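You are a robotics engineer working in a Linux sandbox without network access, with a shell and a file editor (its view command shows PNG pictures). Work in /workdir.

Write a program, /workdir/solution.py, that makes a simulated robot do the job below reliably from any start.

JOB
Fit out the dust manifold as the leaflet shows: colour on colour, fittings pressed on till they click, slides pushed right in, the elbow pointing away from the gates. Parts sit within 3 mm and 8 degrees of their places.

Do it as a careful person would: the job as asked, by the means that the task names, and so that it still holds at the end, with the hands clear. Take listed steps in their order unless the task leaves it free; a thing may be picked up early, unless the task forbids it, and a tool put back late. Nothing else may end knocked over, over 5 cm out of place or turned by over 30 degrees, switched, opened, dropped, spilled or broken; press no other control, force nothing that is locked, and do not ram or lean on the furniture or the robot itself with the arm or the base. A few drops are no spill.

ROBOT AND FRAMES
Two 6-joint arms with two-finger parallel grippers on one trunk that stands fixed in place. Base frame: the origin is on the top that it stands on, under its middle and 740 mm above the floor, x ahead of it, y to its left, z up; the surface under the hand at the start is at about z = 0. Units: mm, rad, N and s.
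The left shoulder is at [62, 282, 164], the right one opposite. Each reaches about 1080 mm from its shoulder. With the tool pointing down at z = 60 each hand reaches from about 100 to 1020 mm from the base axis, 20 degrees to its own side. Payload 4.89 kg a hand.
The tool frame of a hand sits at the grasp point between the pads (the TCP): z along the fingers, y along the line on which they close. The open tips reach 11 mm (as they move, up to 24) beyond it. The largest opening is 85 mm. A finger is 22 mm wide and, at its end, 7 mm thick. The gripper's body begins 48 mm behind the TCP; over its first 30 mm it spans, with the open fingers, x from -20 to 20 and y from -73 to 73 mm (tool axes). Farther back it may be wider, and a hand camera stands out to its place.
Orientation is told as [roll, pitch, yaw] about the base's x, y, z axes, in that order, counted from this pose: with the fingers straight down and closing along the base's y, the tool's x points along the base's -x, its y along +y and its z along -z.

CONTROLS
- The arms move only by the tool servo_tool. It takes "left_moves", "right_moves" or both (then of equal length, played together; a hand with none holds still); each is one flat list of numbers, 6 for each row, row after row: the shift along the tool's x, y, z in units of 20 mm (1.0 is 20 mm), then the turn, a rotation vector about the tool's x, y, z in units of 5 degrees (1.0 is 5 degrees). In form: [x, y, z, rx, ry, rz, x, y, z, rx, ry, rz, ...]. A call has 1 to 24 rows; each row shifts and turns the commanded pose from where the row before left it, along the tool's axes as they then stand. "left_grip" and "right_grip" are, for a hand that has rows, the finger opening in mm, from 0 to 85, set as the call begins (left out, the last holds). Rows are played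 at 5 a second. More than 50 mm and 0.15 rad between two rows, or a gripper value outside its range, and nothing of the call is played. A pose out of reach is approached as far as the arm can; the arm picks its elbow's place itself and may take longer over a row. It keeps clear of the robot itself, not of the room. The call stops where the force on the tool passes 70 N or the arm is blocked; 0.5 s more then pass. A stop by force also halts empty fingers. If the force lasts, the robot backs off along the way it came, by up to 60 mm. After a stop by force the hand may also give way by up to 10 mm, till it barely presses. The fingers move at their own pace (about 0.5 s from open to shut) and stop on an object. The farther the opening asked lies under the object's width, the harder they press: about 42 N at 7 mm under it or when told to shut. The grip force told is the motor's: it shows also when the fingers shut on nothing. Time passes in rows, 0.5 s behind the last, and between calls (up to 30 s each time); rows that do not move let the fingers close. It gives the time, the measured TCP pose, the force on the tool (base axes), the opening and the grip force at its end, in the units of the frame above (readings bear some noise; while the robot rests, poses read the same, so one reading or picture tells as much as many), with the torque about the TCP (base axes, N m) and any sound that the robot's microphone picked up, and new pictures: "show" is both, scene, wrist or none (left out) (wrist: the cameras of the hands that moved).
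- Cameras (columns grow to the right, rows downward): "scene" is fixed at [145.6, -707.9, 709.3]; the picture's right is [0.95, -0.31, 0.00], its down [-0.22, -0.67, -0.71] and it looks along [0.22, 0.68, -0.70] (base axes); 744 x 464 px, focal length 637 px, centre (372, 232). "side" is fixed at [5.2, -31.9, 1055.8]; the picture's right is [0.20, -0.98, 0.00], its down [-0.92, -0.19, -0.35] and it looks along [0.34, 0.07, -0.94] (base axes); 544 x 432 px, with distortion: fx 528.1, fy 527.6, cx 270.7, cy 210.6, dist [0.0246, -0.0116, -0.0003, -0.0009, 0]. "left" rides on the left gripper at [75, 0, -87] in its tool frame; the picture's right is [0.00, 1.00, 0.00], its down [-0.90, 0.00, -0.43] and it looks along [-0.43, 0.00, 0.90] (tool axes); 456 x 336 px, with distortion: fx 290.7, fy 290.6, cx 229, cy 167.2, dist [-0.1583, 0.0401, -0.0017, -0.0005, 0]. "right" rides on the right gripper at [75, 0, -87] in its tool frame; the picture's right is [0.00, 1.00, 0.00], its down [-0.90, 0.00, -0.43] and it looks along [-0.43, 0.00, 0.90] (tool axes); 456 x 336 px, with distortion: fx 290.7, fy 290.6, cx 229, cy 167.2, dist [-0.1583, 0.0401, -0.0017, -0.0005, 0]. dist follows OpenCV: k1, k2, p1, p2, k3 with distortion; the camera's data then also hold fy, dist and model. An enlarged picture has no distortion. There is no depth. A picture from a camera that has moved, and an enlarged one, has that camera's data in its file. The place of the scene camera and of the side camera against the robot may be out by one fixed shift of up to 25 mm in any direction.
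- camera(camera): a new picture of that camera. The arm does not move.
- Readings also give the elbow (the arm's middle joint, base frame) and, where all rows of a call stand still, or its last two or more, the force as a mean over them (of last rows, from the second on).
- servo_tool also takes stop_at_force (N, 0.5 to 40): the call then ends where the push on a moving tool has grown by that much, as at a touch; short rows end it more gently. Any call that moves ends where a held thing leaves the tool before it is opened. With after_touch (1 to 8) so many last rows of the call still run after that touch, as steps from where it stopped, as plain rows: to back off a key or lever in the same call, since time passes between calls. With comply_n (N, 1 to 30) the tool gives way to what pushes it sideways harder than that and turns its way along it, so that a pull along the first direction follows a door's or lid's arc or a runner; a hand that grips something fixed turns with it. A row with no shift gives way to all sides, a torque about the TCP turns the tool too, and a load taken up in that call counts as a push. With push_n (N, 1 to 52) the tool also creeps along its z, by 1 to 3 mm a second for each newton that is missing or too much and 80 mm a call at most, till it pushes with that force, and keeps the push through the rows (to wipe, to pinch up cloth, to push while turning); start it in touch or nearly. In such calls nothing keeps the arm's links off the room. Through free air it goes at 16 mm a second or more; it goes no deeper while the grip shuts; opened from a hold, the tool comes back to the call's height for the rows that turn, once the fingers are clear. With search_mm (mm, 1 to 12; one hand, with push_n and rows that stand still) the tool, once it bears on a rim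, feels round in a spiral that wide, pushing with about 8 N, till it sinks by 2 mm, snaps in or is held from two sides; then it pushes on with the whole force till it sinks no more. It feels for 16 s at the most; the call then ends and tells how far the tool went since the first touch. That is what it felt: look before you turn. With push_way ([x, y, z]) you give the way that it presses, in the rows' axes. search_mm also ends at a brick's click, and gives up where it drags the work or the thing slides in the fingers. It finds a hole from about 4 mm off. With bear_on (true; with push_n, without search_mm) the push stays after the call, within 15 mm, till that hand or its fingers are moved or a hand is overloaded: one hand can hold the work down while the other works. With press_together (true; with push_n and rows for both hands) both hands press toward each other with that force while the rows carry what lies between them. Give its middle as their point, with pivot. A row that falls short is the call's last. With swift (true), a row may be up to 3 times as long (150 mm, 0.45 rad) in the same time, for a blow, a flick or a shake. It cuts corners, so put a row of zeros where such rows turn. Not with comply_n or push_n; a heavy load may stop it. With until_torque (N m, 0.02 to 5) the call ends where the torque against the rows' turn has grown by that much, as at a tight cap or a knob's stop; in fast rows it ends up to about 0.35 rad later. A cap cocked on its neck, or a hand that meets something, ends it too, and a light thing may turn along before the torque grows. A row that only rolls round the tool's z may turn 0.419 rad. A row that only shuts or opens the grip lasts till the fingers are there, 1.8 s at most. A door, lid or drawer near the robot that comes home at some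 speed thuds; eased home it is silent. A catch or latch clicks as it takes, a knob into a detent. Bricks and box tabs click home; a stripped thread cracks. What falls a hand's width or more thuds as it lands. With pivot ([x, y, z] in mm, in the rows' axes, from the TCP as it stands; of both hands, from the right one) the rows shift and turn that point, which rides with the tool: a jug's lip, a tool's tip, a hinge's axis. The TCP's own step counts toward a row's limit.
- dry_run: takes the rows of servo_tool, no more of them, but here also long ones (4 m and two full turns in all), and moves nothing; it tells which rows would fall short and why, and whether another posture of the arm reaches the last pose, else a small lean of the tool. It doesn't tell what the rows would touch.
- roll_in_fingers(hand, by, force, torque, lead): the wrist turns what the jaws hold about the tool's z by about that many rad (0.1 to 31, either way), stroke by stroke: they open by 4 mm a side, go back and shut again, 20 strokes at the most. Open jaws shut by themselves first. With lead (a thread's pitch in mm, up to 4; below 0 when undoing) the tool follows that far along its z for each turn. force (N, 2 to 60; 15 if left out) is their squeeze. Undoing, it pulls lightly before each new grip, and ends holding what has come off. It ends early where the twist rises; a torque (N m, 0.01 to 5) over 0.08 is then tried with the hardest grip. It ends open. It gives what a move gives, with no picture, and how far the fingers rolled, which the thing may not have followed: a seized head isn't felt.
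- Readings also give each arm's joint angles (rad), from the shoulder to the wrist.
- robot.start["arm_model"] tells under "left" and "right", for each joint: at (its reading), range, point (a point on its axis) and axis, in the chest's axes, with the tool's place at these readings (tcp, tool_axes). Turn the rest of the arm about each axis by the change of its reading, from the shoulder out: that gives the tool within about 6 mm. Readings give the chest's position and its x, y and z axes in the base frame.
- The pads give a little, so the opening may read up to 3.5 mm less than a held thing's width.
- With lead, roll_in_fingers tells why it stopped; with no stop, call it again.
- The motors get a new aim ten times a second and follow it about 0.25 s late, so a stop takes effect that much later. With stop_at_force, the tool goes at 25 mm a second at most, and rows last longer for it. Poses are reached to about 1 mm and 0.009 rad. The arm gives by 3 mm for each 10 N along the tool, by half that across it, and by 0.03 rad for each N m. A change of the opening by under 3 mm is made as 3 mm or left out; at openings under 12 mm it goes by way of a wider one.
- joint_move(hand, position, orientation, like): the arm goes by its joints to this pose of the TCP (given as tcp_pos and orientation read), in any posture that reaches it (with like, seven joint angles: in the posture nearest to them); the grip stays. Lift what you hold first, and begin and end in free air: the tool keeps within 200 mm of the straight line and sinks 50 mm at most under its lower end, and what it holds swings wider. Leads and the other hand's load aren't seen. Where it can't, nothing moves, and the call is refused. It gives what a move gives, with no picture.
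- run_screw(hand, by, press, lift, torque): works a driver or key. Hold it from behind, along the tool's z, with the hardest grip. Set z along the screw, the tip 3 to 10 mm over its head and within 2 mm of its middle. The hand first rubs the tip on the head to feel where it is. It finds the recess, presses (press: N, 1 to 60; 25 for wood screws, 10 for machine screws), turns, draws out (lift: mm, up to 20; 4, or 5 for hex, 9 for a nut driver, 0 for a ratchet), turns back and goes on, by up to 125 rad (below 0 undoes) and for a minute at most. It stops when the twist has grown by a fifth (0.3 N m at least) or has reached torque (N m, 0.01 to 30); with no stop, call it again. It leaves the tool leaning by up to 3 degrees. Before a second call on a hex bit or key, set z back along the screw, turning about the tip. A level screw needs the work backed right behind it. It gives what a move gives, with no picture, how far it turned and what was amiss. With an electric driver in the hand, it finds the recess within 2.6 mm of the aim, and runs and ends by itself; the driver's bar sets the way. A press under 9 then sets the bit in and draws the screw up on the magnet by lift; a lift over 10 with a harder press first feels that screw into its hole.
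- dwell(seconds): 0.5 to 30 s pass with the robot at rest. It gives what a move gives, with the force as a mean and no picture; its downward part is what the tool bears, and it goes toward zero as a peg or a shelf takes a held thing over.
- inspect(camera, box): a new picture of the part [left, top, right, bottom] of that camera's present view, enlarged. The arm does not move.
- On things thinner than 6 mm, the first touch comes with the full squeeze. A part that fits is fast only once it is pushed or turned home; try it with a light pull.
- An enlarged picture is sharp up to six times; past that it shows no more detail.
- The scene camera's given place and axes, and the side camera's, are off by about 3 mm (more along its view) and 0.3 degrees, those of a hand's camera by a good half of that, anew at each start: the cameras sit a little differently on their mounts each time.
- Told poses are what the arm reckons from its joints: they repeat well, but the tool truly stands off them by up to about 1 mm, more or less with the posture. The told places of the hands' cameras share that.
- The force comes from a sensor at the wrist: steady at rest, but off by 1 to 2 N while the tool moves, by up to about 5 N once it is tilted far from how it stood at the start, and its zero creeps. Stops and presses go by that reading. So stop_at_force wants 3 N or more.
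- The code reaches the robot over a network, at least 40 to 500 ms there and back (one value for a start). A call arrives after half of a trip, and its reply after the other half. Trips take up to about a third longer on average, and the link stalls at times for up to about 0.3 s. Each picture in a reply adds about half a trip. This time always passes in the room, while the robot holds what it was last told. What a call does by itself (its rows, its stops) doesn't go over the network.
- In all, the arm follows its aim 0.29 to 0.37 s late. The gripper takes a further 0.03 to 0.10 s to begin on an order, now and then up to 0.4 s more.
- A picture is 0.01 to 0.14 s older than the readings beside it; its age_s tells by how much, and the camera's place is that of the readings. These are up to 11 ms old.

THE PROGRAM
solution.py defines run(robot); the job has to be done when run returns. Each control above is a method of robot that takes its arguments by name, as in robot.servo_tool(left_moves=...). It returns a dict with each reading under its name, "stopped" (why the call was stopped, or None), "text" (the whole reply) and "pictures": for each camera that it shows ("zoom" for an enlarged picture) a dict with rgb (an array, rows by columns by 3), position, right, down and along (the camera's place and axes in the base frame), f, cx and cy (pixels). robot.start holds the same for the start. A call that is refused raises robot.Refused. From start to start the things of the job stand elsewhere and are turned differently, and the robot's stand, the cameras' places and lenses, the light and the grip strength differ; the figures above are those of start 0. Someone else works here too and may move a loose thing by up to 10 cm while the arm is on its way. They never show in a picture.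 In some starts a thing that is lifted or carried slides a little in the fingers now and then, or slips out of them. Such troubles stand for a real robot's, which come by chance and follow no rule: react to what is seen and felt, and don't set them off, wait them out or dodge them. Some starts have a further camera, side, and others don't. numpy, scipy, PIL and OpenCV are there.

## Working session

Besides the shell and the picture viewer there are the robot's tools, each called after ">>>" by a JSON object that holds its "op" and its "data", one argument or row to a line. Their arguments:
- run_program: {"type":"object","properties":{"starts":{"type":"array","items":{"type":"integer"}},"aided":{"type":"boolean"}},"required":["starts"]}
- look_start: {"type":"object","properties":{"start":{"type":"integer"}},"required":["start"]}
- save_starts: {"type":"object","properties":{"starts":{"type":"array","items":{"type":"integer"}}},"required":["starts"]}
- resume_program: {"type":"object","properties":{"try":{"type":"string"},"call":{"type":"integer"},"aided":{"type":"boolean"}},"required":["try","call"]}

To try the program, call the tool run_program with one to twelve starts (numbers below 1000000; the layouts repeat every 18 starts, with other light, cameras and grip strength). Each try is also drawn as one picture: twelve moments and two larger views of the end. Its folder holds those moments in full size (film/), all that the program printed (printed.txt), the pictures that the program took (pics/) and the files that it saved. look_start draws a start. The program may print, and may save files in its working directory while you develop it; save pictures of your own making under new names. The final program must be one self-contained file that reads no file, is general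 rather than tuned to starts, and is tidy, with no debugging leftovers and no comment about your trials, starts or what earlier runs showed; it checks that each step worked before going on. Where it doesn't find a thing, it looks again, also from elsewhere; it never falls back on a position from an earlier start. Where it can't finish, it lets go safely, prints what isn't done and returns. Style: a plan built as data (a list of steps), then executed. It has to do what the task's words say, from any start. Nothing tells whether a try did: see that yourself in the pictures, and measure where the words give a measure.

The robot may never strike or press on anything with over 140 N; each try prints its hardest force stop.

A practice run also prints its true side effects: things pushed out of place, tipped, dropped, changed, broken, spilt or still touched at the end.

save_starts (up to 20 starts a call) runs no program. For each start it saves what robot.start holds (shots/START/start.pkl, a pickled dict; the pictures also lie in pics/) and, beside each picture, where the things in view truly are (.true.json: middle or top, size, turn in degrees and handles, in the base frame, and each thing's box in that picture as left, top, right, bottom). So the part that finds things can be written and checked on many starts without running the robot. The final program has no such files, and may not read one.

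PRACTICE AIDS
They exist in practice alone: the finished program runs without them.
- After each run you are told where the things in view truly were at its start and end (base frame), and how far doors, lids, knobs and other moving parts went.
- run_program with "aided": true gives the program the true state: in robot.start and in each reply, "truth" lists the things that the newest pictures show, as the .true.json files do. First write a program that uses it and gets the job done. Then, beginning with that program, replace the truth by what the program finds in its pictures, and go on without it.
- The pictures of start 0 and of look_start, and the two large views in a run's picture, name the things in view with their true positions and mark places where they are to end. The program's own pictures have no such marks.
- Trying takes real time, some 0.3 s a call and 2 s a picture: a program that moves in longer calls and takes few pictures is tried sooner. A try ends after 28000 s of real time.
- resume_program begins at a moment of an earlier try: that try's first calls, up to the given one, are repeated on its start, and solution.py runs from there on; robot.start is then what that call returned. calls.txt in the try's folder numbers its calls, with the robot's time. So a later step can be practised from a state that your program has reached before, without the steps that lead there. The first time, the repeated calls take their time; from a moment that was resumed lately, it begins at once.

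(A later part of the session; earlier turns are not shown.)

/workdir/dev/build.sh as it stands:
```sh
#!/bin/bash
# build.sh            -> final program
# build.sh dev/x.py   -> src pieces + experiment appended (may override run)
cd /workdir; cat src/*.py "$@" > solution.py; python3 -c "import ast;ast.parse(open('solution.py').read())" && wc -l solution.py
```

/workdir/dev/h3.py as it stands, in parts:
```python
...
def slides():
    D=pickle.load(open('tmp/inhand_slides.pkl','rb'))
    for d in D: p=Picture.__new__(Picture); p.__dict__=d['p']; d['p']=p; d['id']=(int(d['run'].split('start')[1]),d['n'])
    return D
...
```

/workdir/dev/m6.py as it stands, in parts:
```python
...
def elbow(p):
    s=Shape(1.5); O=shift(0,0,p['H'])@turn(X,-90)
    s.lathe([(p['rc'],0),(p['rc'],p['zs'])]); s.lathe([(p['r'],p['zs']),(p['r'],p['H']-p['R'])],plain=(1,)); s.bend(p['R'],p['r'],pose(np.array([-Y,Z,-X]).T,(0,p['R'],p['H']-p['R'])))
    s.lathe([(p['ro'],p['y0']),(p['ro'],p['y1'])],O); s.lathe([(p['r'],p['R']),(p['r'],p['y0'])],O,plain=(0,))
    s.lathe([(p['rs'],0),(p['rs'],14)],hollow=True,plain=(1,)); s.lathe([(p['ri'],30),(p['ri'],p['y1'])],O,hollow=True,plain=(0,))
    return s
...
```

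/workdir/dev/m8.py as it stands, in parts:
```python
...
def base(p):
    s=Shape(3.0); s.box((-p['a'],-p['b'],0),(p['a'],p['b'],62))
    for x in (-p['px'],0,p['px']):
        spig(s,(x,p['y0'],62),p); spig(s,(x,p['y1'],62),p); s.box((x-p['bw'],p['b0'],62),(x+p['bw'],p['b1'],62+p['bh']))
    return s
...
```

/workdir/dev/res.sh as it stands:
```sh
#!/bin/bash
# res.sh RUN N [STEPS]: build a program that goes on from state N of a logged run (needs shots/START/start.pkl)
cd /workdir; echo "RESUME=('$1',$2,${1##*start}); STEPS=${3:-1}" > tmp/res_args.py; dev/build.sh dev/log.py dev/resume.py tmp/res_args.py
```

View /workdir/runs/054_start265/film.png

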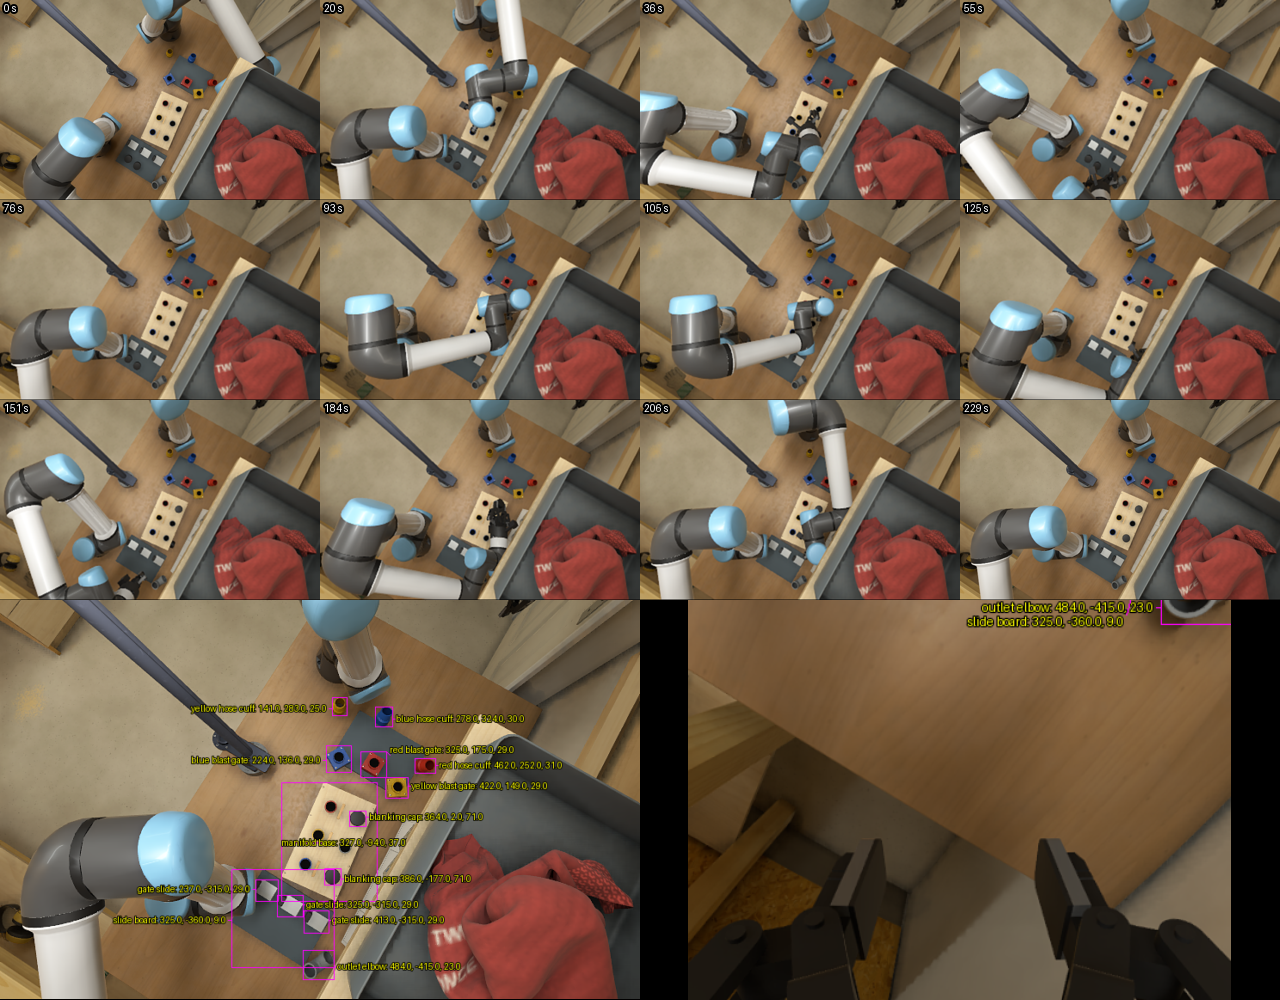

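```bash
cd /workdir; dev/build.sh; cp solution.py dev/sol_run055.py; diff dev/sol_run052.py solution.py; awk 'length>120' solution.py | wc -l; python3 -m pyflakes solution.py 2>&1 | head; grep -n "open(\|pickle\|truth\|import " solution.py
```

```text
2107 solution.py
1325a1326,1335
> def places_to_look(world, things, side):
>     """As (things sought, spot, side to look from): where one was last seen, along the base's walls, all over."""
>     lost, base = [thing for thing in things if thing.last_pose is not None], world.base.pose
>     places = [([thing], apply(thing.last_pose, thing.kind.middle)[:2], side) for thing in lost]
>     if base is not None:
>         places += [(lost, apply(base, out * (165, 100, 0))[:2], side + 0.7 * base[:3, :3] @ out)
>                    for out in (Y, X, -Y, -X)]
>     return places + [(things, spot, side) for spot in SPOTS]
> 
> 
1327c1337
<     """Look till the places of these things are known: first where one was last seen, then all over."""
---
>     """Look till the places of these things are known."""
1336,1338c1346
<         places = [([thing], apply(thing.last_pose, thing.kind.middle)[:2]) for thing in missing()
<                   if thing.last_pose is not None]
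<         for sought, spot in places + [(things, spot) for spot in SPOTS]:
---
>         for sought, spot, side in places_to_look(world, missing(), turning_side(sweep)):
1341c1349
<                     hand = take_view(world, np.array([*spot, 20.0]), 380 - 35 * sweep, from_side(turning_side(sweep)))
---
>                     hand = take_view(world, np.array([*spot, 20.0]), 380 - 35 * sweep, from_side(side))
0
python3.13: No module named pyflakes
9:import itertools
10:from dataclasses import dataclass, field, replace
12:import cv2
13:import numpy as np
14:from scipy.sparse.csgraph import dijkstra
15:from scipy.spatial.distance import cdist
16:from scipy.spatial.transform import Rotation
1581:def drag_into_open(world, part):
1606:        drag_into_open(world, parts[0])
```

>>> {"op": "run_program", "data": {
  "starts": [272,273,274,275,276,277,278,279,280,281,282,283]
}}

```text
start 272: the program ran to its end; ended at 593 s after 378 calls; force stops 0; side effects: none; picture: runs/055_start272/film.png
truly, at the start (base frame, mm): manifold base middle [266.0, -31.0, 37.0], turned 126.0 degrees; gate slide middle [186.0, -265.0, 29.0], turned -90.0 degrees; gate slide middle [277.0, -277.0, 30.0], turned 2.0 degrees; gate slide middle [399.0, -276.0, 22.0], turned 101.0 degrees; red blast gate middle [293.0, 239.0, 29.0], turned -178.0 degrees; red hose cuff middle [396.0, 287.0, 34.0], turned 86.0 degrees; yellow blast gate middle [399.0, 190.0, 26.0], turned 158.0 degrees; yellow hose cuff middle [86.0, 234.0, 25.0], turned -139.0 degrees; blue blast gate middle [187.0, 225.0, 29.0], turned -90.0 degrees; blue hose cuff middle [235.0, 377.0, 30.0], turned 173.0 degrees; outlet elbow middle [472.0, -373.0, 20.0], turned -3.0 degrees; blanking cap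 middle [187.0, -355.0, 18.0], turned -90.0 degrees; blanking cap middle [275.0, -355.0, 18.0], turned -90.0 degrees; gate board middle [275.0, 270.0, 5.0], turned -90.0 degrees; leaflet middle [556.0, -47.0, 133.0], turned -89.0 degrees
truly, at the end (base frame, mm): manifold base middle [265.0, -31.0, 37.0], turned 126.0 degrees; gate slide middle [355.0, -77.0, 90.0], turned 126.0 degrees; gate slide middle [250.0, 69.0, 90.0], turned 125.0 degrees; gate slide middle [303.0, -5.0, 90.0], turned 125.0 degrees; red blast gate middle [347.0, -84.0, 82.0], turned 126.0 degrees; red hose cuff middle [347.0, -84.0, 114.0], turned 32.0 degrees; yellow blast gate middle [294.0, -10.0, 82.0], turned 125.0 degrees; yellow hose cuff middle [294.0, -10.0, 114.0], turned -149.0 degrees; blue blast gate middle [242.0, 63.0, 82.0], turned 125.0 degrees; blue hose cuff middle [242.0, 63.0, 114.0], turned 76.0 degrees; outlet elbow middle [218.0, -65.0, 96.0], turned 126.0 degrees; blanking cap middle [174.0, 14.0, 71.0], turned -24.0 degrees; blanking cap middle [278.0, -133.0, 71.0], turned -40.0 degrees; slide board middle [275.0, -310.0, 9.0], turned -90.0 degrees

start 273: the program ran to its end; ended at 659 s after 415 calls; force stops 0; side effects: none; picture: runs/055_start273/film.png
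truly, at the start (base frame, mm): manifold base middle [337.0, -68.0, 37.0], turned -92.0 degrees; gate slide middle [243.0, -301.0, 29.0], turned -88.0 degrees; gate slide middle [331.0, -297.0, 29.0], turned -88.0 degrees; gate slide middle [419.0, -294.0, 29.0], turned -88.0 degrees; red blast gate middle [315.0, 239.0, 29.0], turned -65.0 degrees; red hose cuff middle [419.0, 322.0, 31.0], turned 81.0 degrees; yellow blast gate middle [448.0, 167.0, 29.0], turned 158.0 degrees; yellow hose cuff middle [187.0, 280.0, 31.0], turned 7.0 degrees; blue blast gate middle [213.0, 154.0, 29.0], turned -93.0 degrees; blue hose cuff middle [410.0, 251.0, 34.0], turned 5.0 degrees; outlet elbow middle [413.0, -358.0, 29.0], turned -63.0 degrees; blanking cap middle [267.0, -374.0, 18.0], turned 53.0 degrees; blanking cap middle [335.0, -387.0, 18.0], turned -88.0 degrees; leaflet middle [596.0, -67.0, 133.0], turned -90.0 degrees; slide board middle [334.0, -342.0, 9.0], turned -88.0 degrees; gate board middle [325.0, 220.0, 5.0], turned -90.0 degrees
truly, at the end (base frame, mm): manifold base middle [337.0, -68.0, 37.0], turned -92.0 degrees; gate slide middle [294.0, 24.0, 90.0], turned -92.0 degrees; gate slide middle [291.0, -67.0, 90.0], turned -92.0 degrees; gate slide middle [288.0, -156.0, 90.0], turned -92.0 degrees; red blast gate middle [304.0, 23.0, 82.0], turned -91.0 degrees; red hose cuff middle [304.0, 23.0, 114.0], turned -15.0 degrees; yellow blast gate middle [301.0, -67.0, 82.0], turned -92.0 degrees; yellow hose cuff middle [301.0, -67.0, 114.0], turned 54.0 degrees; blue blast gate middle [298.0, -157.0, 82.0], turned -92.0 degrees; blue hose cuff middle [298.0, -157.0, 114.0], turned -28.0 degrees; outlet elbow middle [395.0, -70.0, 96.0], turned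 -93.0 degrees; blanking cap middle [382.0, -159.0, 71.0], turned 103.0 degrees; blanking cap middle [388.0, 21.0, 71.0], turned -41.0 degrees; slide board middle [334.0, -342.0, 9.0], turned -88.0 degrees
elbow: the elbow is not where it was

start 274: the program ran to its end; ended at 627 s after 366 calls; force stops 0; side effects: none; picture: runs/055_start274/film.png
truly, at the start (base frame, mm): manifold base middle [342.0, -64.0, 37.0], turned -12.0 degrees; gate slide middle [295.0, -257.0, 29.0], turned -96.0 degrees; gate slide middle [383.0, -267.0, 29.0], turned -96.0 degrees; gate slide middle [470.0, -277.0, 29.0], turned -96.0 degrees; red blast gate middle [379.0, 161.0, 25.0], turned 11.0 degrees; red hose cuff middle [490.0, 378.0, 29.0], turned 52.0 degrees; yellow blast gate middle [463.0, 225.0, 29.0], turned -90.0 degrees; yellow hose cuff middle [201.0, 336.0, 25.0], turned -89.0 degrees; blue blast gate middle [283.0, 216.0, 29.0], turned 31.0 degrees; blue hose cuff middle [375.0, 315.0, 34.0], turned -90.0 degrees; outlet elbow middle [475.0, -388.0, 30.0], turned -161.0 degrees; blanking cap middle [286.0, -347.0, 18.0], turned -96.0 degrees; blanking cap middle [384.0, -349.0, 18.0], turned -47.0 degrees; gate board middle [375.0, 270.0, 5.0], turned -90.0 degrees; slide board middle [378.0, -312.0, 9.0], turned -96.0 degrees; leaflet middle [640.0, -59.0, 133.0], turned -90.0 degrees
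truly, at the end (base frame, mm): manifold base middle [343.0, -64.0, 37.0], turned -12.0 degrees; gate slide middle [246.0, -91.0, 90.0], turned -12.0 degrees; gate slide middle [333.0, -110.0, 90.0], turned -12.0 degrees; gate slide middle [421.0, -128.0, 90.0], turned -12.0 degrees; red blast gate middle [247.0, -81.0, 82.0], turned -12.0 degrees; red hose cuff middle [247.0, -81.0, 114.0], turned 53.0 degrees; yellow blast gate middle [335.0, -100.0, 82.0], turned -12.0 degrees; yellow hose cuff middle [335.0, -100.0, 114.0], turned 36.0 degrees; blue blast gate middle [423.0, -118.0, 82.0], turned -12.0 degrees; blue hose cuff middle [423.0, -118.0, 114.0], turned -102.0 degrees; outlet elbow middle [354.0, -8.0, 96.0], turned -11.0 degrees; blanking cap middle [440.0, -36.0, 71.0], turned -49.0 degrees; blanking cap middle [264.0, 1.0, 71.0], turned 4.0 degrees; slide board middle [378.0, -312.0, 9.0], turned -96.0 degrees

start 275: the program ran to its end; ended at 701 s after 442 calls; force stops 0; side effects: none; picture: runs/055_start275/film.png
truly, at the start (base frame, mm): manifold base middle [347.0, -5.0, 37.0], turned -165.0 degrees; gate slide middle [287.0, -265.0, 29.0], turned -90.0 degrees; gate slide middle [384.0, -194.0, 12.0], turned -93.0 degrees; gate slide middle [479.0, -264.0, 29.0], turned -42.0 degrees; red blast gate middle [375.0, 225.0, 29.0], turned -90.0 degrees; red hose cuff middle [304.0, 327.0, 34.0], turned -15.0 degrees; yellow blast gate middle [490.0, 179.0, 27.0], turned 141.0 degrees; yellow hose cuff middle [171.0, 330.0, 25.0], turned 73.0 degrees; blue blast gate middle [276.0, 184.0, 29.0], turned 50.0 degrees; blue hose cuff middle [473.0, 297.0, 34.0], turned -125.0 degrees; outlet elbow middle [518.0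, -334.0, 25.0], turned 111.0 degrees; blanking cap middle [305.0, -208.0, 15.0], turned -180.0 degrees; blanking cap middle [320.0, -343.0, 18.0], turned -157.0 degrees; leaflet middle [657.0, 7.0, 133.0], turned -90.0 degrees; gate board middle [375.0, 270.0, 5.0], turned -90.0 degrees; slide board middle [375.0, -310.0, 9.0], turned -90.0 degrees
truly, at the end (base frame, mm): manifold base middle [347.0, -5.0, 37.0], turned -165.0 degrees; gate slide middle [248.0, 17.0, 90.0], turned -165.0 degrees; gate slide middle [422.0, 62.0, 90.0], turned -165.0 degrees; gate slide middle [334.0, 39.0, 90.0], turned -165.0 degrees; red blast gate middle [425.0, 52.0, 82.0], turned -165.0 degrees; red hose cuff middle [425.0, 52.0, 114.0], turned -64.0 degrees; yellow blast gate middle [337.0, 30.0, 82.0], turned -165.0 degrees; yellow hose cuff middle [337.0, 30.0, 114.0], turned 33.0 degrees; blue blast gate middle [251.0, 7.0, 82.0], turned -165.0 degrees; blue hose cuff middle [251.0, 7.0, 114.0], turned -173.0 degrees; outlet elbow middle [362.0, -61.0, 96.0], turned -165.0 degrees; blanking cap middle [446.0, -29.0, 71.0], turned 164.0 degrees; blanking cap middle [272.0, -75.0, 71.0], turned -112.0 degrees; slide board middle [375.0, -310.0, 9.0], turned -90.0 degrees
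yellow cuff: the yellow cuff does not click home

start 276: the program ran to its end; ended at 613 s after 381 calls; force stops 0; side effects: none; picture: runs/055_start276/film.png
truly, at the start (base frame, mm): manifold base middle [238.0, -29.0, 37.0], turned 122.0 degrees; gate slide middle [174.0, -270.0, 29.0], turned 148.0 degrees; gate slide middle [275.0, -265.0, 29.0], turned -90.0 degrees; gate slide middle [402.0, -258.0, 21.0], turned -11.0 degrees; red blast gate middle [275.0, 225.0, 29.0], turned -90.0 degrees; red hose cuff middle [415.0, 341.0, 30.0], turned -54.0 degrees; yellow blast gate middle [363.0, 225.0, 29.0], turned -90.0 degrees; yellow hose cuff middle [51.0, 265.0, 25.0], turned -16.0 degrees; blue blast gate middle [187.0, 225.0, 29.0], turned -90.0 degrees; blue hose cuff middle [275.0, 315.0, 34.0], turned -90.0 degrees; outlet elbow middle [359.0, -408.0, 27.0], turned -54.0 degrees; blanking cap middle [187.0, -355.0, 18.0], turned -90.0 degrees; blanking cap middle [275.0, -355.0, 18.0], turned -90.0 degrees; leaflet middle [543.0, 24.0, 133.0], turned -94.0 degrees; gate board middle [275.0, 270.0, 5.0], turned -90.0 degrees; slide board middle [275.0, -310.0, 9.0], turned -90.0 degrees
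truly, at the end (base frame, mm): manifold base middle [237.0, -28.0, 37.0], turned 122.0 degrees; gate slide middle [324.0, -81.0, 90.0], turned 122.0 degrees; gate slide middle [229.0, 73.0, 90.0], turned 122.0 degrees; gate slide middle [277.0, -4.0, 90.0], turned 122.0 degrees; red blast gate middle [315.0, -86.0, 82.0], turned 122.0 degrees; red hose cuff middle [315.0, -86.0, 114.0], turned -64.0 degrees; yellow blast gate middle [268.0, -9.0, 82.0], turned 122.0 degrees; yellow hose cuff middle [268.0, -9.0, 114.0], turned -72.0 degrees; blue blast gate middle [220.0, 67.0, 82.0], turned 122.0 degrees; blue hose cuff middle [220.0, 67.0, 114.0], turned -148.0 degrees; outlet elbow middle [188.0, -59.0, 96.0], turned 122.0 degrees; blanking cap middle [149.0, 23.0, 71.0], turned -57.0 degrees; blanking cap middle [244.0, -130.0, 71.0], turned -33.0 degrees; slide board middle [275.0, -310.0, 9.0], turned -90.0 degrees

start 277: the program ran to its end; ended at 751 s after 406 calls; force stops 0; side effects: none; picture: runs/055_start277/film.png
truly, at the start (base frame, mm): manifold base middle [243.0, 8.0, 37.0], turned -146.0 degrees; gate slide middle [187.0, -215.0, 29.0], turned -90.0 degrees; gate slide middle [298.0, -203.0, 29.0], turned -132.0 degrees; gate slide middle [396.0, -205.0, 23.0], turned 97.0 degrees; red blast gate middle [278.0, 280.0, 29.0], turned -86.0 degrees; red hose cuff middle [415.0, 374.0, 30.0], turned -80.0 degrees; yellow blast gate middle [366.0, 286.0, 29.0], turned -86.0 degrees; yellow hose cuff middle [42.0, 290.0, 25.0], turned 29.0 degrees; blue blast gate middle [188.0, 233.0, 29.0], turned -91.0 degrees; blue hose cuff middle [328.0, 381.0, 34.0], turned 138.0 degrees; outlet elbow middle [390.0,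 -296.0, 29.0], turned -102.0 degrees; blanking cap middle [193.0, -275.0, 18.0], turned -79.0 degrees; blanking cap middle [275.0, -305.0, 18.0], turned -90.0 degrees; leaflet middle [549.0, 76.0, 133.0], turned -90.0 degrees; slide board middle [275.0, -260.0, 9.0], turned -90.0 degrees; gate board middle [276.0, 325.0, 5.0], turned -86.0 degrees
truly, at the end (base frame, mm): manifold base middle [243.0, 8.0, 37.0], turned -146.0 degrees; gate slide middle [291.0, 96.0, 90.0], turned -146.0 degrees; gate slide middle [143.0, -5.0, 90.0], turned -146.0 degrees; gate slide middle [217.0, 46.0, 90.0], turned -146.0 degrees; red blast gate middle [297.0, 88.0, 82.0], turned -146.0 degrees; red hose cuff middle [297.0, 88.0, 114.0], turned -170.0 degrees; yellow blast gate middle [222.0, 37.0, 82.0], turned -146.0 degrees; yellow hose cuff middle [222.0, 37.0, 114.0], turned 33.0 degrees; blue blast gate middle [148.0, -13.0, 82.0], turned -146.0 degrees; blue hose cuff middle [148.0, -13.0, 114.0], turned 128.0 degrees; outlet elbow middle [275.0, -40.0, 96.0], turned -145.0 degrees; blanking cap middle [195.0, -83.0, 71.0], turned -50.0 degrees; blanking cap middle [344.0, 19.0, 71.0], turned -99.0 degrees; gate board middle [275.0, 325.0, 5.0], turned -86.0 degrees
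red gate: the red gate slipped out of the fingers
yellow gate's slide: the slide 2 is not where it was

start 278: the program ran to its end; ended at 661 s after 421 calls; force stops 0; side effects: none; picture: runs/055_start278/film.png
truly, at the start (base frame, mm): manifold base middle [258.0, -39.0, 37.0], turned -86.0 degrees; gate slide middle [187.0, -265.0, 29.0], turned -90.0 degrees; gate slide middle [275.0, -265.0, 29.0], turned -90.0 degrees; gate slide middle [404.0, -250.0, 20.0], turned 166.0 degrees; red blast gate middle [275.0, 225.0, 29.0], turned -90.0 degrees; red hose cuff middle [398.0, 367.0, 30.0], turned 21.0 degrees; yellow blast gate middle [372.0, 194.0, 29.0], turned -104.0 degrees; yellow hose cuff middle [40.0, 292.0, 25.0], turned 159.0 degrees; blue blast gate middle [149.0, 181.0, 26.0], turned -123.0 degrees; blue hose cuff middle [226.0, 358.0, 34.0], turned -50.0 degrees; outlet elbow middle [442.0, -469.0, 20.0], turned -56.0 degrees; blanking cap middle [187.0, -355.0, 18.0], turned -90.0 degrees; blanking cap middle [275.0, -355.0, 18.0], turned -90.0 degrees; leaflet middle [544.0, 1.0, 133.0], turned -88.0 degrees; gate board middle [275.0, 270.0, 5.0], turned -90.0 degrees; slide board middle [275.0, -310.0, 9.0], turned -90.0 degrees
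truly, at the end (base frame, mm): manifold base middle [258.0, -37.0, 37.0], turned -86.0 degrees; gate slide middle [205.0, 49.0, 90.0], turned -86.0 degrees; gate slide middle [212.0, -40.0, 90.0], turned -86.0 degrees; gate slide middle [219.0, -130.0, 90.0], turned -87.0 degrees; red blast gate middle [215.0, 50.0, 82.0], turned -86.0 degrees; red hose cuff middle [215.0, 50.0, 114.0], turned -72.0 degrees; yellow blast gate middle [222.0, -40.0, 82.0], turned -86.0 degrees; yellow hose cuff middle [222.0, -40.0, 114.0], turned 100.0 degrees; blue blast gate middle [229.0, -130.0, 82.0], turned -86.0 degrees; blue hose cuff middle [229.0, -130.0, 114.0], turned -166.0 degrees; outlet elbow middle [316.0, -32.0, 96.0], turned -84.0 degrees; blanking cap middle [313.0, -123.0, 71.0], turned -46.0 degrees; blanking cap middle [299.0, 56.0, 71.0], turned -21.0 degrees; slide board middle [275.0, -310.0, 9.0], turned -90.0 degrees
elbow: the elbow is not in its place

start 279: the program ran to its end; ended at 692 s after 441 calls; force stops 0; side effects: none; picture: runs/055_start279/film.png
truly, at the start (base frame, mm): manifold base middle [261.0, -48.0, 37.0], turned 164.0 degrees; gate slide middle [178.0, -298.0, 29.0], turned 76.0 degrees; gate slide middle [295.0, -230.0, 12.0], turned 40.0 degrees; gate slide middle [362.0, -315.0, 29.0], turned -94.0 degrees; red blast gate middle [275.0, 175.0, 29.0], turned -90.0 degrees; red hose cuff middle [415.0, 280.0, 30.0], turned -98.0 degrees; yellow blast gate middle [401.0, 140.0, 27.0], turned -160.0 degrees; yellow hose cuff middle [129.0, 288.0, 29.0], turned 52.0 degrees; blue blast gate middle [187.0, 175.0, 29.0], turned -90.0 degrees; blue hose cuff middle [275.0, 265.0, 34.0], turned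 -90.0 degrees; outlet elbow middle [359.0, -389.0, 29.0], turned 45.0 degrees; blanking cap middle [180.0, -392.0, 18.0], turned -94.0 degrees; blanking cap middle [268.0, -398.0, 18.0], turned -94.0 degrees; leaflet middle [545.0, -70.0, 133.0], turned -90.0 degrees; gate board middle [275.0, 220.0, 5.0], turned -90.0 degrees; slide board middle [271.0, -353.0, 9.0], turned -94.0 degrees
truly, at the end (base frame, mm): manifold base middle [261.0, -48.0, 37.0], turned 164.0 degrees; gate slide middle [360.0, -28.0, 90.0], turned 164.0 degrees; gate slide middle [187.0, 21.0, 90.0], turned 164.0 degrees; gate slide middle [273.0, -5.0, 90.0], turned 164.0 degrees; red blast gate middle [357.0, -38.0, 82.0], turned 164.0 degrees; red hose cuff middle [357.0, -38.0, 114.0], turned -177.0 degrees; yellow blast gate middle [271.0, -14.0, 82.0], turned 164.0 degrees; yellow hose cuff middle [271.0, -14.0, 114.0], turned 114.0 degrees; blue blast gate middle [184.0, 11.0, 82.0], turned 164.0 degrees; blue hose cuff middle [184.0, 11.0, 114.0], turned -74.0 degrees; outlet elbow middle [245.0, -104.0, 96.0], turned 164.0 degrees; blanking cap middle [161.0, -70.0, 71.0], turned -126.0 degrees; blanking cap middle [334.0, -119.0, 71.0], turned -143.0 degrees; slide board middle [273.0, -351.0, 9.0], turned -94.0 degrees
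red gate's slide: cannot make out the slide 3 in the fingers

start 280: the program ran to its end; ended at 678 s after 407 calls; force stops 0; side effects: none; picture: runs/055_start280/film.png
truly, at the start (base frame, mm): manifold base middle [268.0, 53.0, 37.0], turned 175.0 degrees; gate slide middle [187.0, -265.0, 29.0], turned -90.0 degrees; gate slide middle [275.0, -265.0, 29.0], turned -90.0 degrees; gate slide middle [363.0, -265.0, 29.0], turned -90.0 degrees; red blast gate middle [275.0, 225.0, 29.0], turned -90.0 degrees; red hose cuff middle [412.0, 316.0, 31.0], turned 99.0 degrees; yellow blast gate middle [377.0, 242.0, 29.0], turned 17.0 degrees; yellow hose cuff middle [183.0, 329.0, 34.0], turned -156.0 degrees; blue blast gate middle [154.0, 225.0, 29.0], turned -165.0 degrees; blue hose cuff middle [272.0, 341.0, 34.0], turned -4.0 degrees; outlet elbow middle [416.0, -381.0, 23.0], turned -15.0 degrees; blanking cap middle [187.0, -355.0, 18.0], turned -90.0 degrees; blanking cap middle [266.0, -336.0, 18.0], turned 134.0 degrees; leaflet middle [555.0, -47.0, 133.0], turned -89.0 degrees; slide board middle [275.0, -310.0, 9.0], turned -90.0 degrees; gate board middle [275.0, 270.0, 5.0], turned -90.0 degrees
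truly, at the end (base frame, mm): manifold base middle [268.0, 53.0, 37.0], turned 175.0 degrees; gate slide middle [182.0, 106.0, 90.0], turned 176.0 degrees; gate slide middle [361.0, 92.0, 90.0], turned 175.0 degrees; gate slide middle [271.0, 99.0, 90.0], turned 175.0 degrees; red blast gate middle [360.0, 82.0, 82.0], turned 175.0 degrees; red hose cuff middle [360.0, 82.0, 114.0], turned 58.0 degrees; yellow blast gate middle [271.0, 89.0, 82.0], turned 175.0 degrees; yellow hose cuff middle [271.0, 89.0, 114.0], turned -157.0 degrees; blue blast gate middle [181.0, 96.0, 82.0], turned 176.0 degrees; blue hose cuff middle [181.0, 96.0, 114.0], turned -54.0 degrees; outlet elbow middle [263.0, -5.0, 96.0], turned 175.0 degrees; blanking cap middle [174.0, 12.0, 71.0], turned -28.0 degrees; blanking cap middle [354.0, -2.0, 71.0], turned -164.0 degrees; slide board middle [275.0, -310.0, 9.0], turned -90.0 degrees
red gate's slide: the slide 1 slipped out of the fingers
blue gate's slide: the slide 1 slipped out of the fingers

start 281: the program ran to its end; ended at 669 s after 366 calls; force stops 0; side effects: none; picture: runs/055_start281/film.png
truly, at the start (base frame, mm): manifold base middle [402.0, 14.0, 37.0], turned -74.0 degrees; gate slide middle [287.0, -215.0, 29.0], turned -90.0 degrees; gate slide middle [375.0, -215.0, 29.0], turned -90.0 degrees; gate slide middle [463.0, -215.0, 29.0], turned -90.0 degrees; red blast gate middle [341.0, 296.0, 29.0], turned -179.0 degrees; red hose cuff middle [504.0, 414.0, 29.0], turned -150.0 degrees; yellow blast gate middle [516.0, 303.0, 25.0], turned -93.0 degrees; yellow hose cuff middle [234.0, 341.0, 30.0], turned 41.0 degrees; blue blast gate middle [254.0, 238.0, 27.0], turned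 -175.0 degrees; blue hose cuff middle [429.0, 377.0, 34.0], turned -147.0 degrees; outlet elbow middle [459.0, -367.0, 24.0], turned 11.0 degrees; blanking cap middle [287.0, -305.0, 18.0], turned -90.0 degrees; blanking cap middle [375.0, -305.0, 18.0], turned -90.0 degrees; gate board middle [375.0, 320.0, 5.0], turned -90.0 degrees; leaflet middle [648.0, 17.0, 133.0], turned -92.0 degrees; slide board middle [375.0, -260.0, 9.0], turned -90.0 degrees
truly, at the end (base frame, mm): manifold base middle [402.0, 14.0, 37.0], turned -74.0 degrees; gate slide middle [382.0, -85.0, 90.0], turned -74.0 degrees; gate slide middle [358.0, 1.0, 90.0], turned -74.0 degrees; gate slide middle [333.0, 88.0, 90.0], turned -75.0 degrees; red blast gate middle [343.0, 91.0, 82.0], turned -75.0 degrees; red hose cuff middle [343.0, 91.0, 114.0], turned 163.0 degrees; yellow blast gate middle [367.0, 4.0, 82.0], turned -74.0 degrees; yellow hose cuff middle [367.0, 4.0, 114.0], turned 87.0 degrees; blue blast gate middle [392.0, -82.0, 82.0], turned -74.0 degrees; blue hose cuff middle [392.0, -82.0, 114.0], turned 164.0 degrees; outlet elbow middle [458.0, 30.0, 96.0], turned -74.0 degrees; blanking cap middle [473.0, -60.0, 71.0], turned -44.0 degrees; blanking cap middle [424.0, 114.0, 71.0], turned -65.0 degrees; gate board middle [375.0, 320.0, 5.0], turned -90.0 degrees

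start 282: the program ran to its end; ended at 916 s after 452 calls; force stops 0; side effects: none; picture: runs/055_start282/film.png
truly, at the start (base frame, mm): manifold base middle [288.0, 22.0, 37.0], turned 11.0 degrees; gate slide middle [230.0, -265.0, 29.0], turned 134.0 degrees; gate slide middle [331.0, -213.0, 22.0], turned 24.0 degrees; gate slide middle [447.0, -213.0, 22.0], turned -39.0 degrees; red blast gate middle [334.0, 220.0, 29.0], turned -94.0 degrees; red hose cuff middle [452.0, 336.0, 34.0], turned -69.0 degrees; yellow blast gate middle [422.0, 213.0, 29.0], turned -94.0 degrees; yellow hose cuff middle [135.0, 296.0, 25.0], turned 115.0 degrees; blue blast gate middle [238.0, 244.0, 29.0], turned -86.0 degrees; blue hose cuff middle [343.0, 342.0, 34.0], turned 2.0 degrees; outlet elbow middle [456.0, -390.0, 26.0], turned -64.0 degrees; blanking cap middle [246.0, -351.0, 18.0], turned -86.0 degrees; blanking cap middle [333.0, -345.0, 18.0], turned -86.0 degrees; leaflet middle [595.0, -20.0, 133.0], turned -90.0 degrees; gate board middle [337.0, 265.0, 5.0], turned -94.0 degrees; slide board middle [330.0, -300.0, 9.0], turned -86.0 degrees
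truly, at the end (base frame, mm): manifold base middle [288.0, 22.0, 37.0], turned 11.0 degrees; gate slide middle [386.0, -6.0, 90.0], turned 11.0 degrees; gate slide middle [209.0, -41.0, 90.0], turned 11.0 degrees; gate slide middle [298.0, -24.0, 90.0], turned 11.0 degrees; red blast gate middle [207.0, -30.0, 82.0], turned 11.0 degrees; red hose cuff middle [207.0, -30.0, 114.0], turned -114.0 degrees; yellow blast gate middle [295.0, -13.0, 82.0], turned 11.0 degrees; yellow hose cuff middle [295.0, -13.0, 114.0], turned 114.0 degrees; blue blast gate middle [384.0, 4.0, 82.0], turned 11.0 degrees; blue hose cuff middle [384.0, 4.0, 114.0], turned -68.0 degrees; outlet elbow middle [278.0, 79.0, 96.0], turned 7.0 degrees; blanking cap middle [368.0, 86.0, 71.0], turned -14.0 degrees; blanking cap middle [191.0, 52.0, 71.0], turned -30.0 degrees; slide board middle [330.0, -300.0, 9.0], turned -86.0 degrees
elbow: the elbow is not where it was
red gate: the red gate slipped out of the fingers
red gate: cannot make out the red gate in the fingers

start 283: the program ran to its end; ended at 587 s after 374 calls; force stops 0; side effects: none; picture: runs/055_start283/film.png
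truly, at the start (base frame, mm): manifold base middle [327.0, -94.0, 37.0], turned -83.0 degrees; gate slide middle [237.0, -315.0, 29.0], turned -90.0 degrees; gate slide middle [325.0, -315.0, 29.0], turned -90.0 degrees; gate slide middle [413.0, -315.0, 29.0], turned -90.0 degrees; red blast gate middle [325.0, 175.0, 29.0], turned -90.0 degrees; red hose cuff middle [462.0, 252.0, 31.0], turned 120.0 degrees; yellow blast gate middle [422.0, 149.0, 29.0], turned -55.0 degrees; yellow hose cuff middle [141.0, 283.0, 25.0], turned -36.0 degrees; blue blast gate middle [224.0, 136.0, 29.0], turned -29.0 degrees; blue hose cuff middle [278.0, 324.0, 30.0], turned 89.0 degrees; outlet elbow middle [484.0, -415.0, 23.0], turned -25.0 degrees; blanking cap middle [260.0, -398.0, 18.0], turned -94.0 degrees; blanking cap middle [325.0, -405.0, 18.0], turned -90.0 degrees; leaflet middle [598.0, -119.0, 133.0], turned -88.0 degrees; gate board middle [325.0, 220.0, 5.0], turned -90.0 degrees; slide board middle [325.0, -360.0, 9.0], turned -90.0 degrees
truly, at the end (base frame, mm): manifold base middle [328.0, -94.0, 37.0], turned -83.0 degrees; gate slide middle [271.0, -11.0, 90.0], turned -83.0 degrees; gate slide middle [282.0, -100.0, 90.0], turned -82.0 degrees; gate slide middle [293.0, -189.0, 90.0], turned -83.0 degrees; red blast gate middle [281.0, -9.0, 82.0], turned -83.0 degrees; red hose cuff middle [281.0, -9.0, 114.0], turned 80.0 degrees; yellow blast gate middle [292.0, -98.0, 82.0], turned -83.0 degrees; yellow hose cuff middle [292.0, -98.0, 114.0], turned -103.0 degrees; blue blast gate middle [303.0, -188.0, 82.0], turned -83.0 degrees; blue hose cuff middle [303.0, -188.0, 114.0], turned -8.0 degrees; outlet elbow middle [385.0, -87.0, 96.0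], turned -83.0 degrees; blanking cap middle [386.0, -177.0, 71.0], turned -139.0 degrees; blanking cap middle [365.0, 1.0, 71.0], turned -45.0 degrees; slide board middle [325.0, -360.0, 9.0], turned -90.0 degrees
```

```bash
cd /workdir; cmp solution.py dev/sol_run055.py && echo same
cat > tmp/chk55.py <<'E'
import numpy as np
# base(x,y,yaw); slides(x,y,yaw)*3; gates r,y,b (x,y,yaw); cuffs r,y,b (x,y); elbow(x,y,yaw); caps
D={272:((265,-31,126),[(355,-77,126),(250,69,125),(303,-5,125)],[(347,-84,126),(294,-10,125),(242,63,125)],(218,-65,126),[(174,14),(278,-133)]),
273:((337,-68,-92),[(294,24,-92),(291,-67,-92),(288,-156,-92)],[(304,23,-91),(301,-67,-92),(298,-157,-92)],(395,-70,-93),[(382,-159),(388,21)]),
274:((343,-64,-12),[(246,-91,-12),(333,-110,-12),(421,-128,-12)],[(247,-81,-12),(335,-100,-12),(423,-118,-12)],(354,-8,-11),[(440,-36),(264,1)]),
275:((347,-5,-165),[(248,17,-165),(422,62,-165),(334,39,-165)],[(425,52,-165),(337,30,-165),(251,7,-165)],(362,-61,-165),[(446,-29),(272,-75)]),
276:((237,-28,122),[(324,-81,122),(229,73,122),(277,-4,122)],[(315,-86,122),(268,-9,122),(220,67,122)],(188,-59,122),[(149,23),(244,-130)]),
277:((243,8,-146),[(291,96,-146),(143,-5,-146),(217,46,-146)],[(297,88,-146),(222,37,-146),(148,-13,-146)],(275,-40,-145),[(195,-83),(344,19)]),
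278:((258,-37,-86),[(205,49,-86),(212,-40,-86),(219,-130,-87)],[(215,50,-86),(222,-40,-86),(229,-130,-86)],(316,-32,-84),[(313,-123),(299,56)]),
279:((261,-48,164),[(360,-28,164),(187,21,164),(273,-5,164)],[(357,-38,164),(271,-14,164),(184,11,164)],(245,-104,164),[(161,-70),(334,-119)]),
280:((268,53,175),[(182,106,176),(361,92,175),(271,99,175)],[(360,82,175),(271,89,175),(181,96,176)],(263,-5,175),[(174,12),(354,-2)]),
281:((402,14,-74),[(382,-85,-74),(358,1,-74),(333,88,-75)],[(343,91,-75),(367,4,-74),(392,-82,-74)],(458,30,-74),[(473,-60),(424,114)]),
282:((288,22,11),[(386,-6,11),(209,-41,11),(298,-24,11)],[(207,-30,11),(295,-13,11),(384,4,11)],(278,79,7),[(368,86),(191,52)]),
283:((328,-94,-83),[(271,-11,-83),(282,-100,-82),(293,-189,-83)],[(281,-9,-83),(292,-98,-83),(303,-188,-83)],(385,-87,-83),[(386,-177),(365,1)])}
for n,(b,s,g,e,c) in D.items():
    a=np.radians(b[2]); R=np.array([[np.cos(a),np.sin(a)],[-np.sin(a),np.cos(a)]])
    L=lambda p:R@(np.array(p[:2])-b[:2])
    near=lambda p,Q:min(np.linalg.norm(L(p)-q) for q in Q)
    d=[near(p,[(x,-46.5) for x in(-90,0,90)]) for p in s]+[np.linalg.norm(L(p)-(x,-36)) for p,x in zip(g,(-90,0,90))]+[near(e,[(0,58)])]+[near(p,[(-90,48),(90,48)]) for p in c]
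    print(n,'max mm %.1f'%max(d),'max deg',max(abs(p[2]-b[2]) for p in s+g+[e]),'slide y',[round(L(p)[1],1) for p in s])
E
python3 tmp/chk55.py; grep -n "FRONT_ROW *[,=].*=\|^FRONT_ROW\|^BACK_ROW\|SPIGOT_X *=" solution.py; ls runs/055_start282/film | tail -4
```

```text
same
272 max mm 1.4 max deg 1 slide y [np.float64(-45.8), np.float64(-46.6), np.float64(-46.0)]
273 max mm 0.8 max deg 1 slide y [np.float64(-46.2), np.float64(-46.0), np.float64(-45.9)]
274 max mm 1.3 max deg 1 slide y [np.float64(-46.6), np.float64(-47.1), np.float64(-46.4)]
275 max mm 1.3 max deg 0 slide y [np.float64(-46.9), np.float64(-45.3), np.float64(-45.9)]
276 max mm 1.3 max deg 0 slide y [np.float64(-45.7), np.float64(-46.7), np.float64(-46.6)]
277 max mm 1.4 max deg 1 slide y [np.float64(-46.1), np.float64(-45.1), np.float64(-46.0)]
278 max mm 1.1 max deg 2 slide y [np.float64(-46.9), np.float64(-46.1), np.float64(-45.4)]
279 max mm 1.9 max deg 0 slide y [np.float64(-46.5), np.float64(-45.9), np.float64(-44.6)]
280 max mm 1.3 max deg 1 slide y [np.float64(-45.3), np.float64(-47.0), np.float64(-46.1)]
281 max mm 0.7 max deg 1 slide y [np.float64(-46.5), np.float64(-45.9), np.float64(-45.9)]
282 max mm 1.2 max deg 4 slide y [np.float64(-46.2), np.float64(-46.8), np.float64(-47.1)]
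283 max mm 0.8 max deg 1 slide y [np.float64(-46.5), np.float64(-46.4), np.float64(-46.3)]
242:SPIGOT_X = (-90, 0, 90)
243:FRONT_ROW, BACK_ROW = -36, 48
08_584s.png
09_684s.png
10_799s.png
11_916s.png
```

View /workdir/runs/055_start282/film.png

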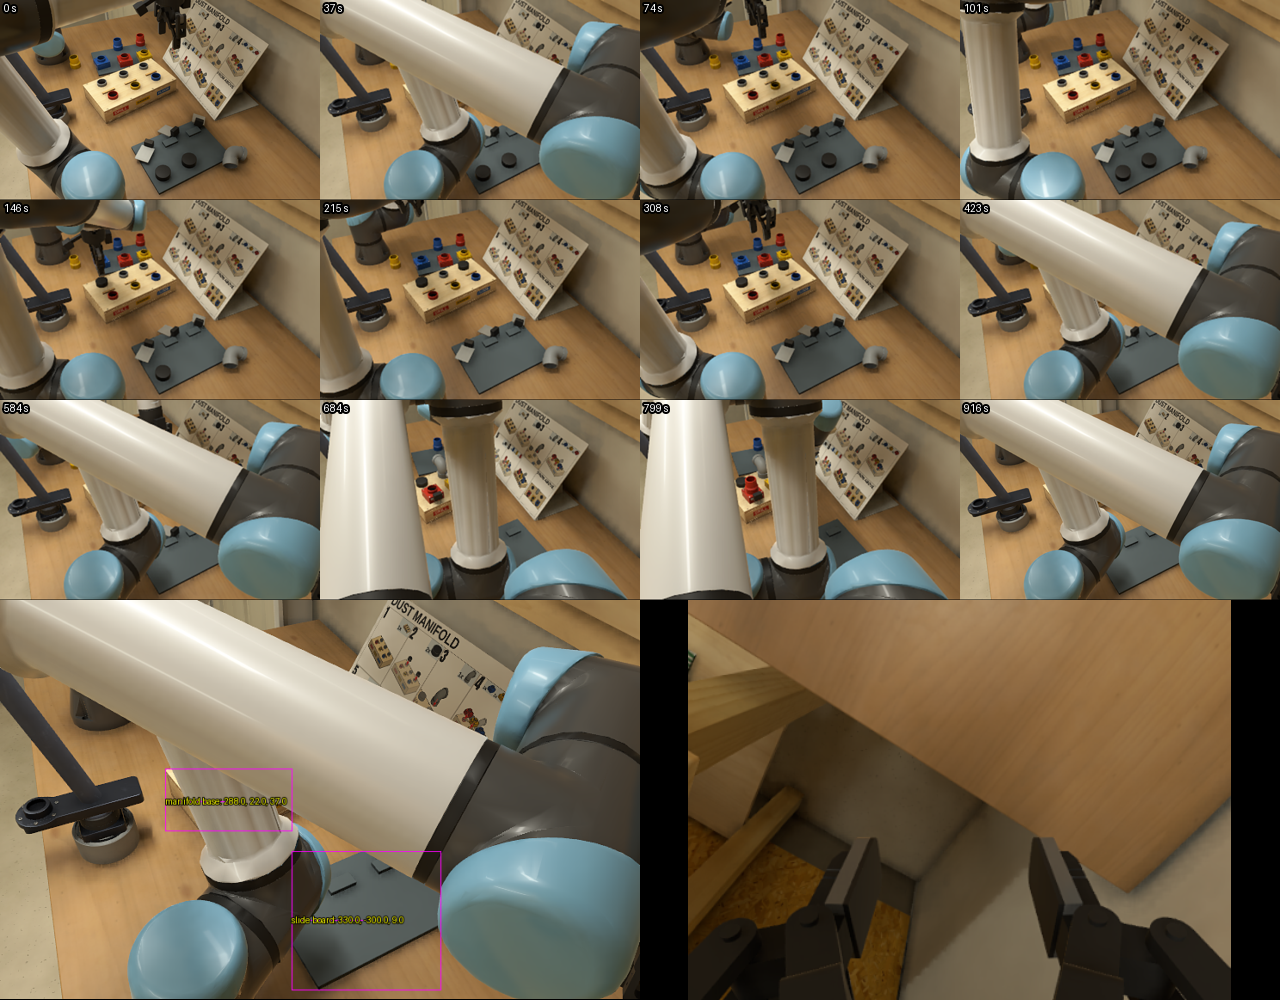

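View /workdir/runs/055_start280/film.png

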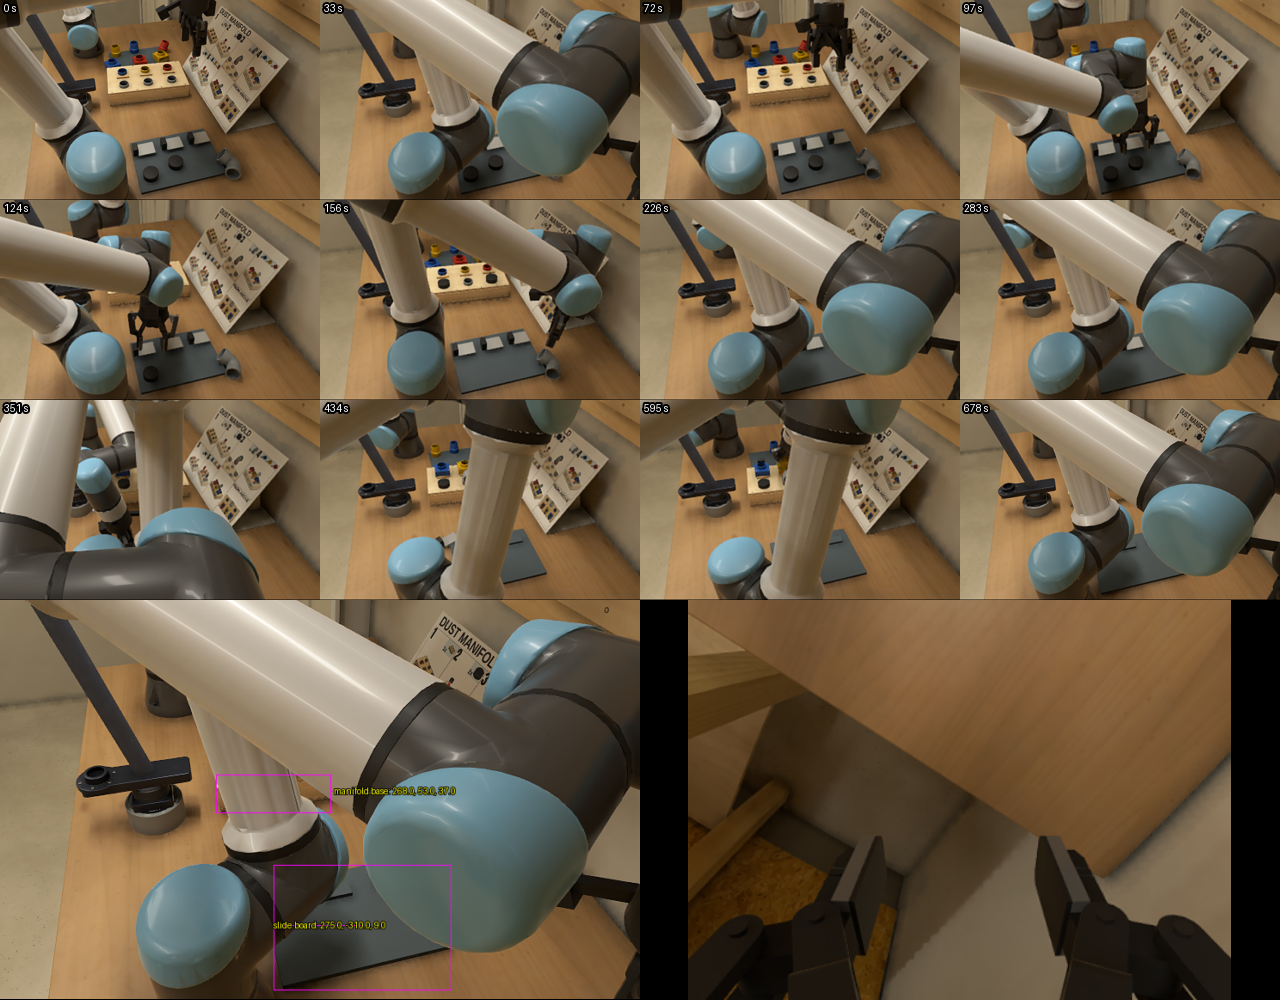

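```bash
cd /workdir; python3 - <<'E'
import glob,os,cv2,numpy as np
rows=[]
for n in range(272,284):
    fs=sorted(glob.glob(f'runs/055_start{n}/pics/*.png'),key=lambda f:int(os.path.basename(f).split('_')[0]))
    ims=[cv2.resize(cv2.imread(f),(210,170)) for f in (fs[-10],fs[-5],fs[-2])]
    r=np.hstack(ims); cv2.putText(r,str(n),(4,18),0,0.6,(0,255,0),2); rows.append(r)
cv2.imwrite('tmp/end55.png',np.vstack([np.hstack(rows[i:i+2]) for i in range(0,12,2)]))
E
```

```text
(no output)
```

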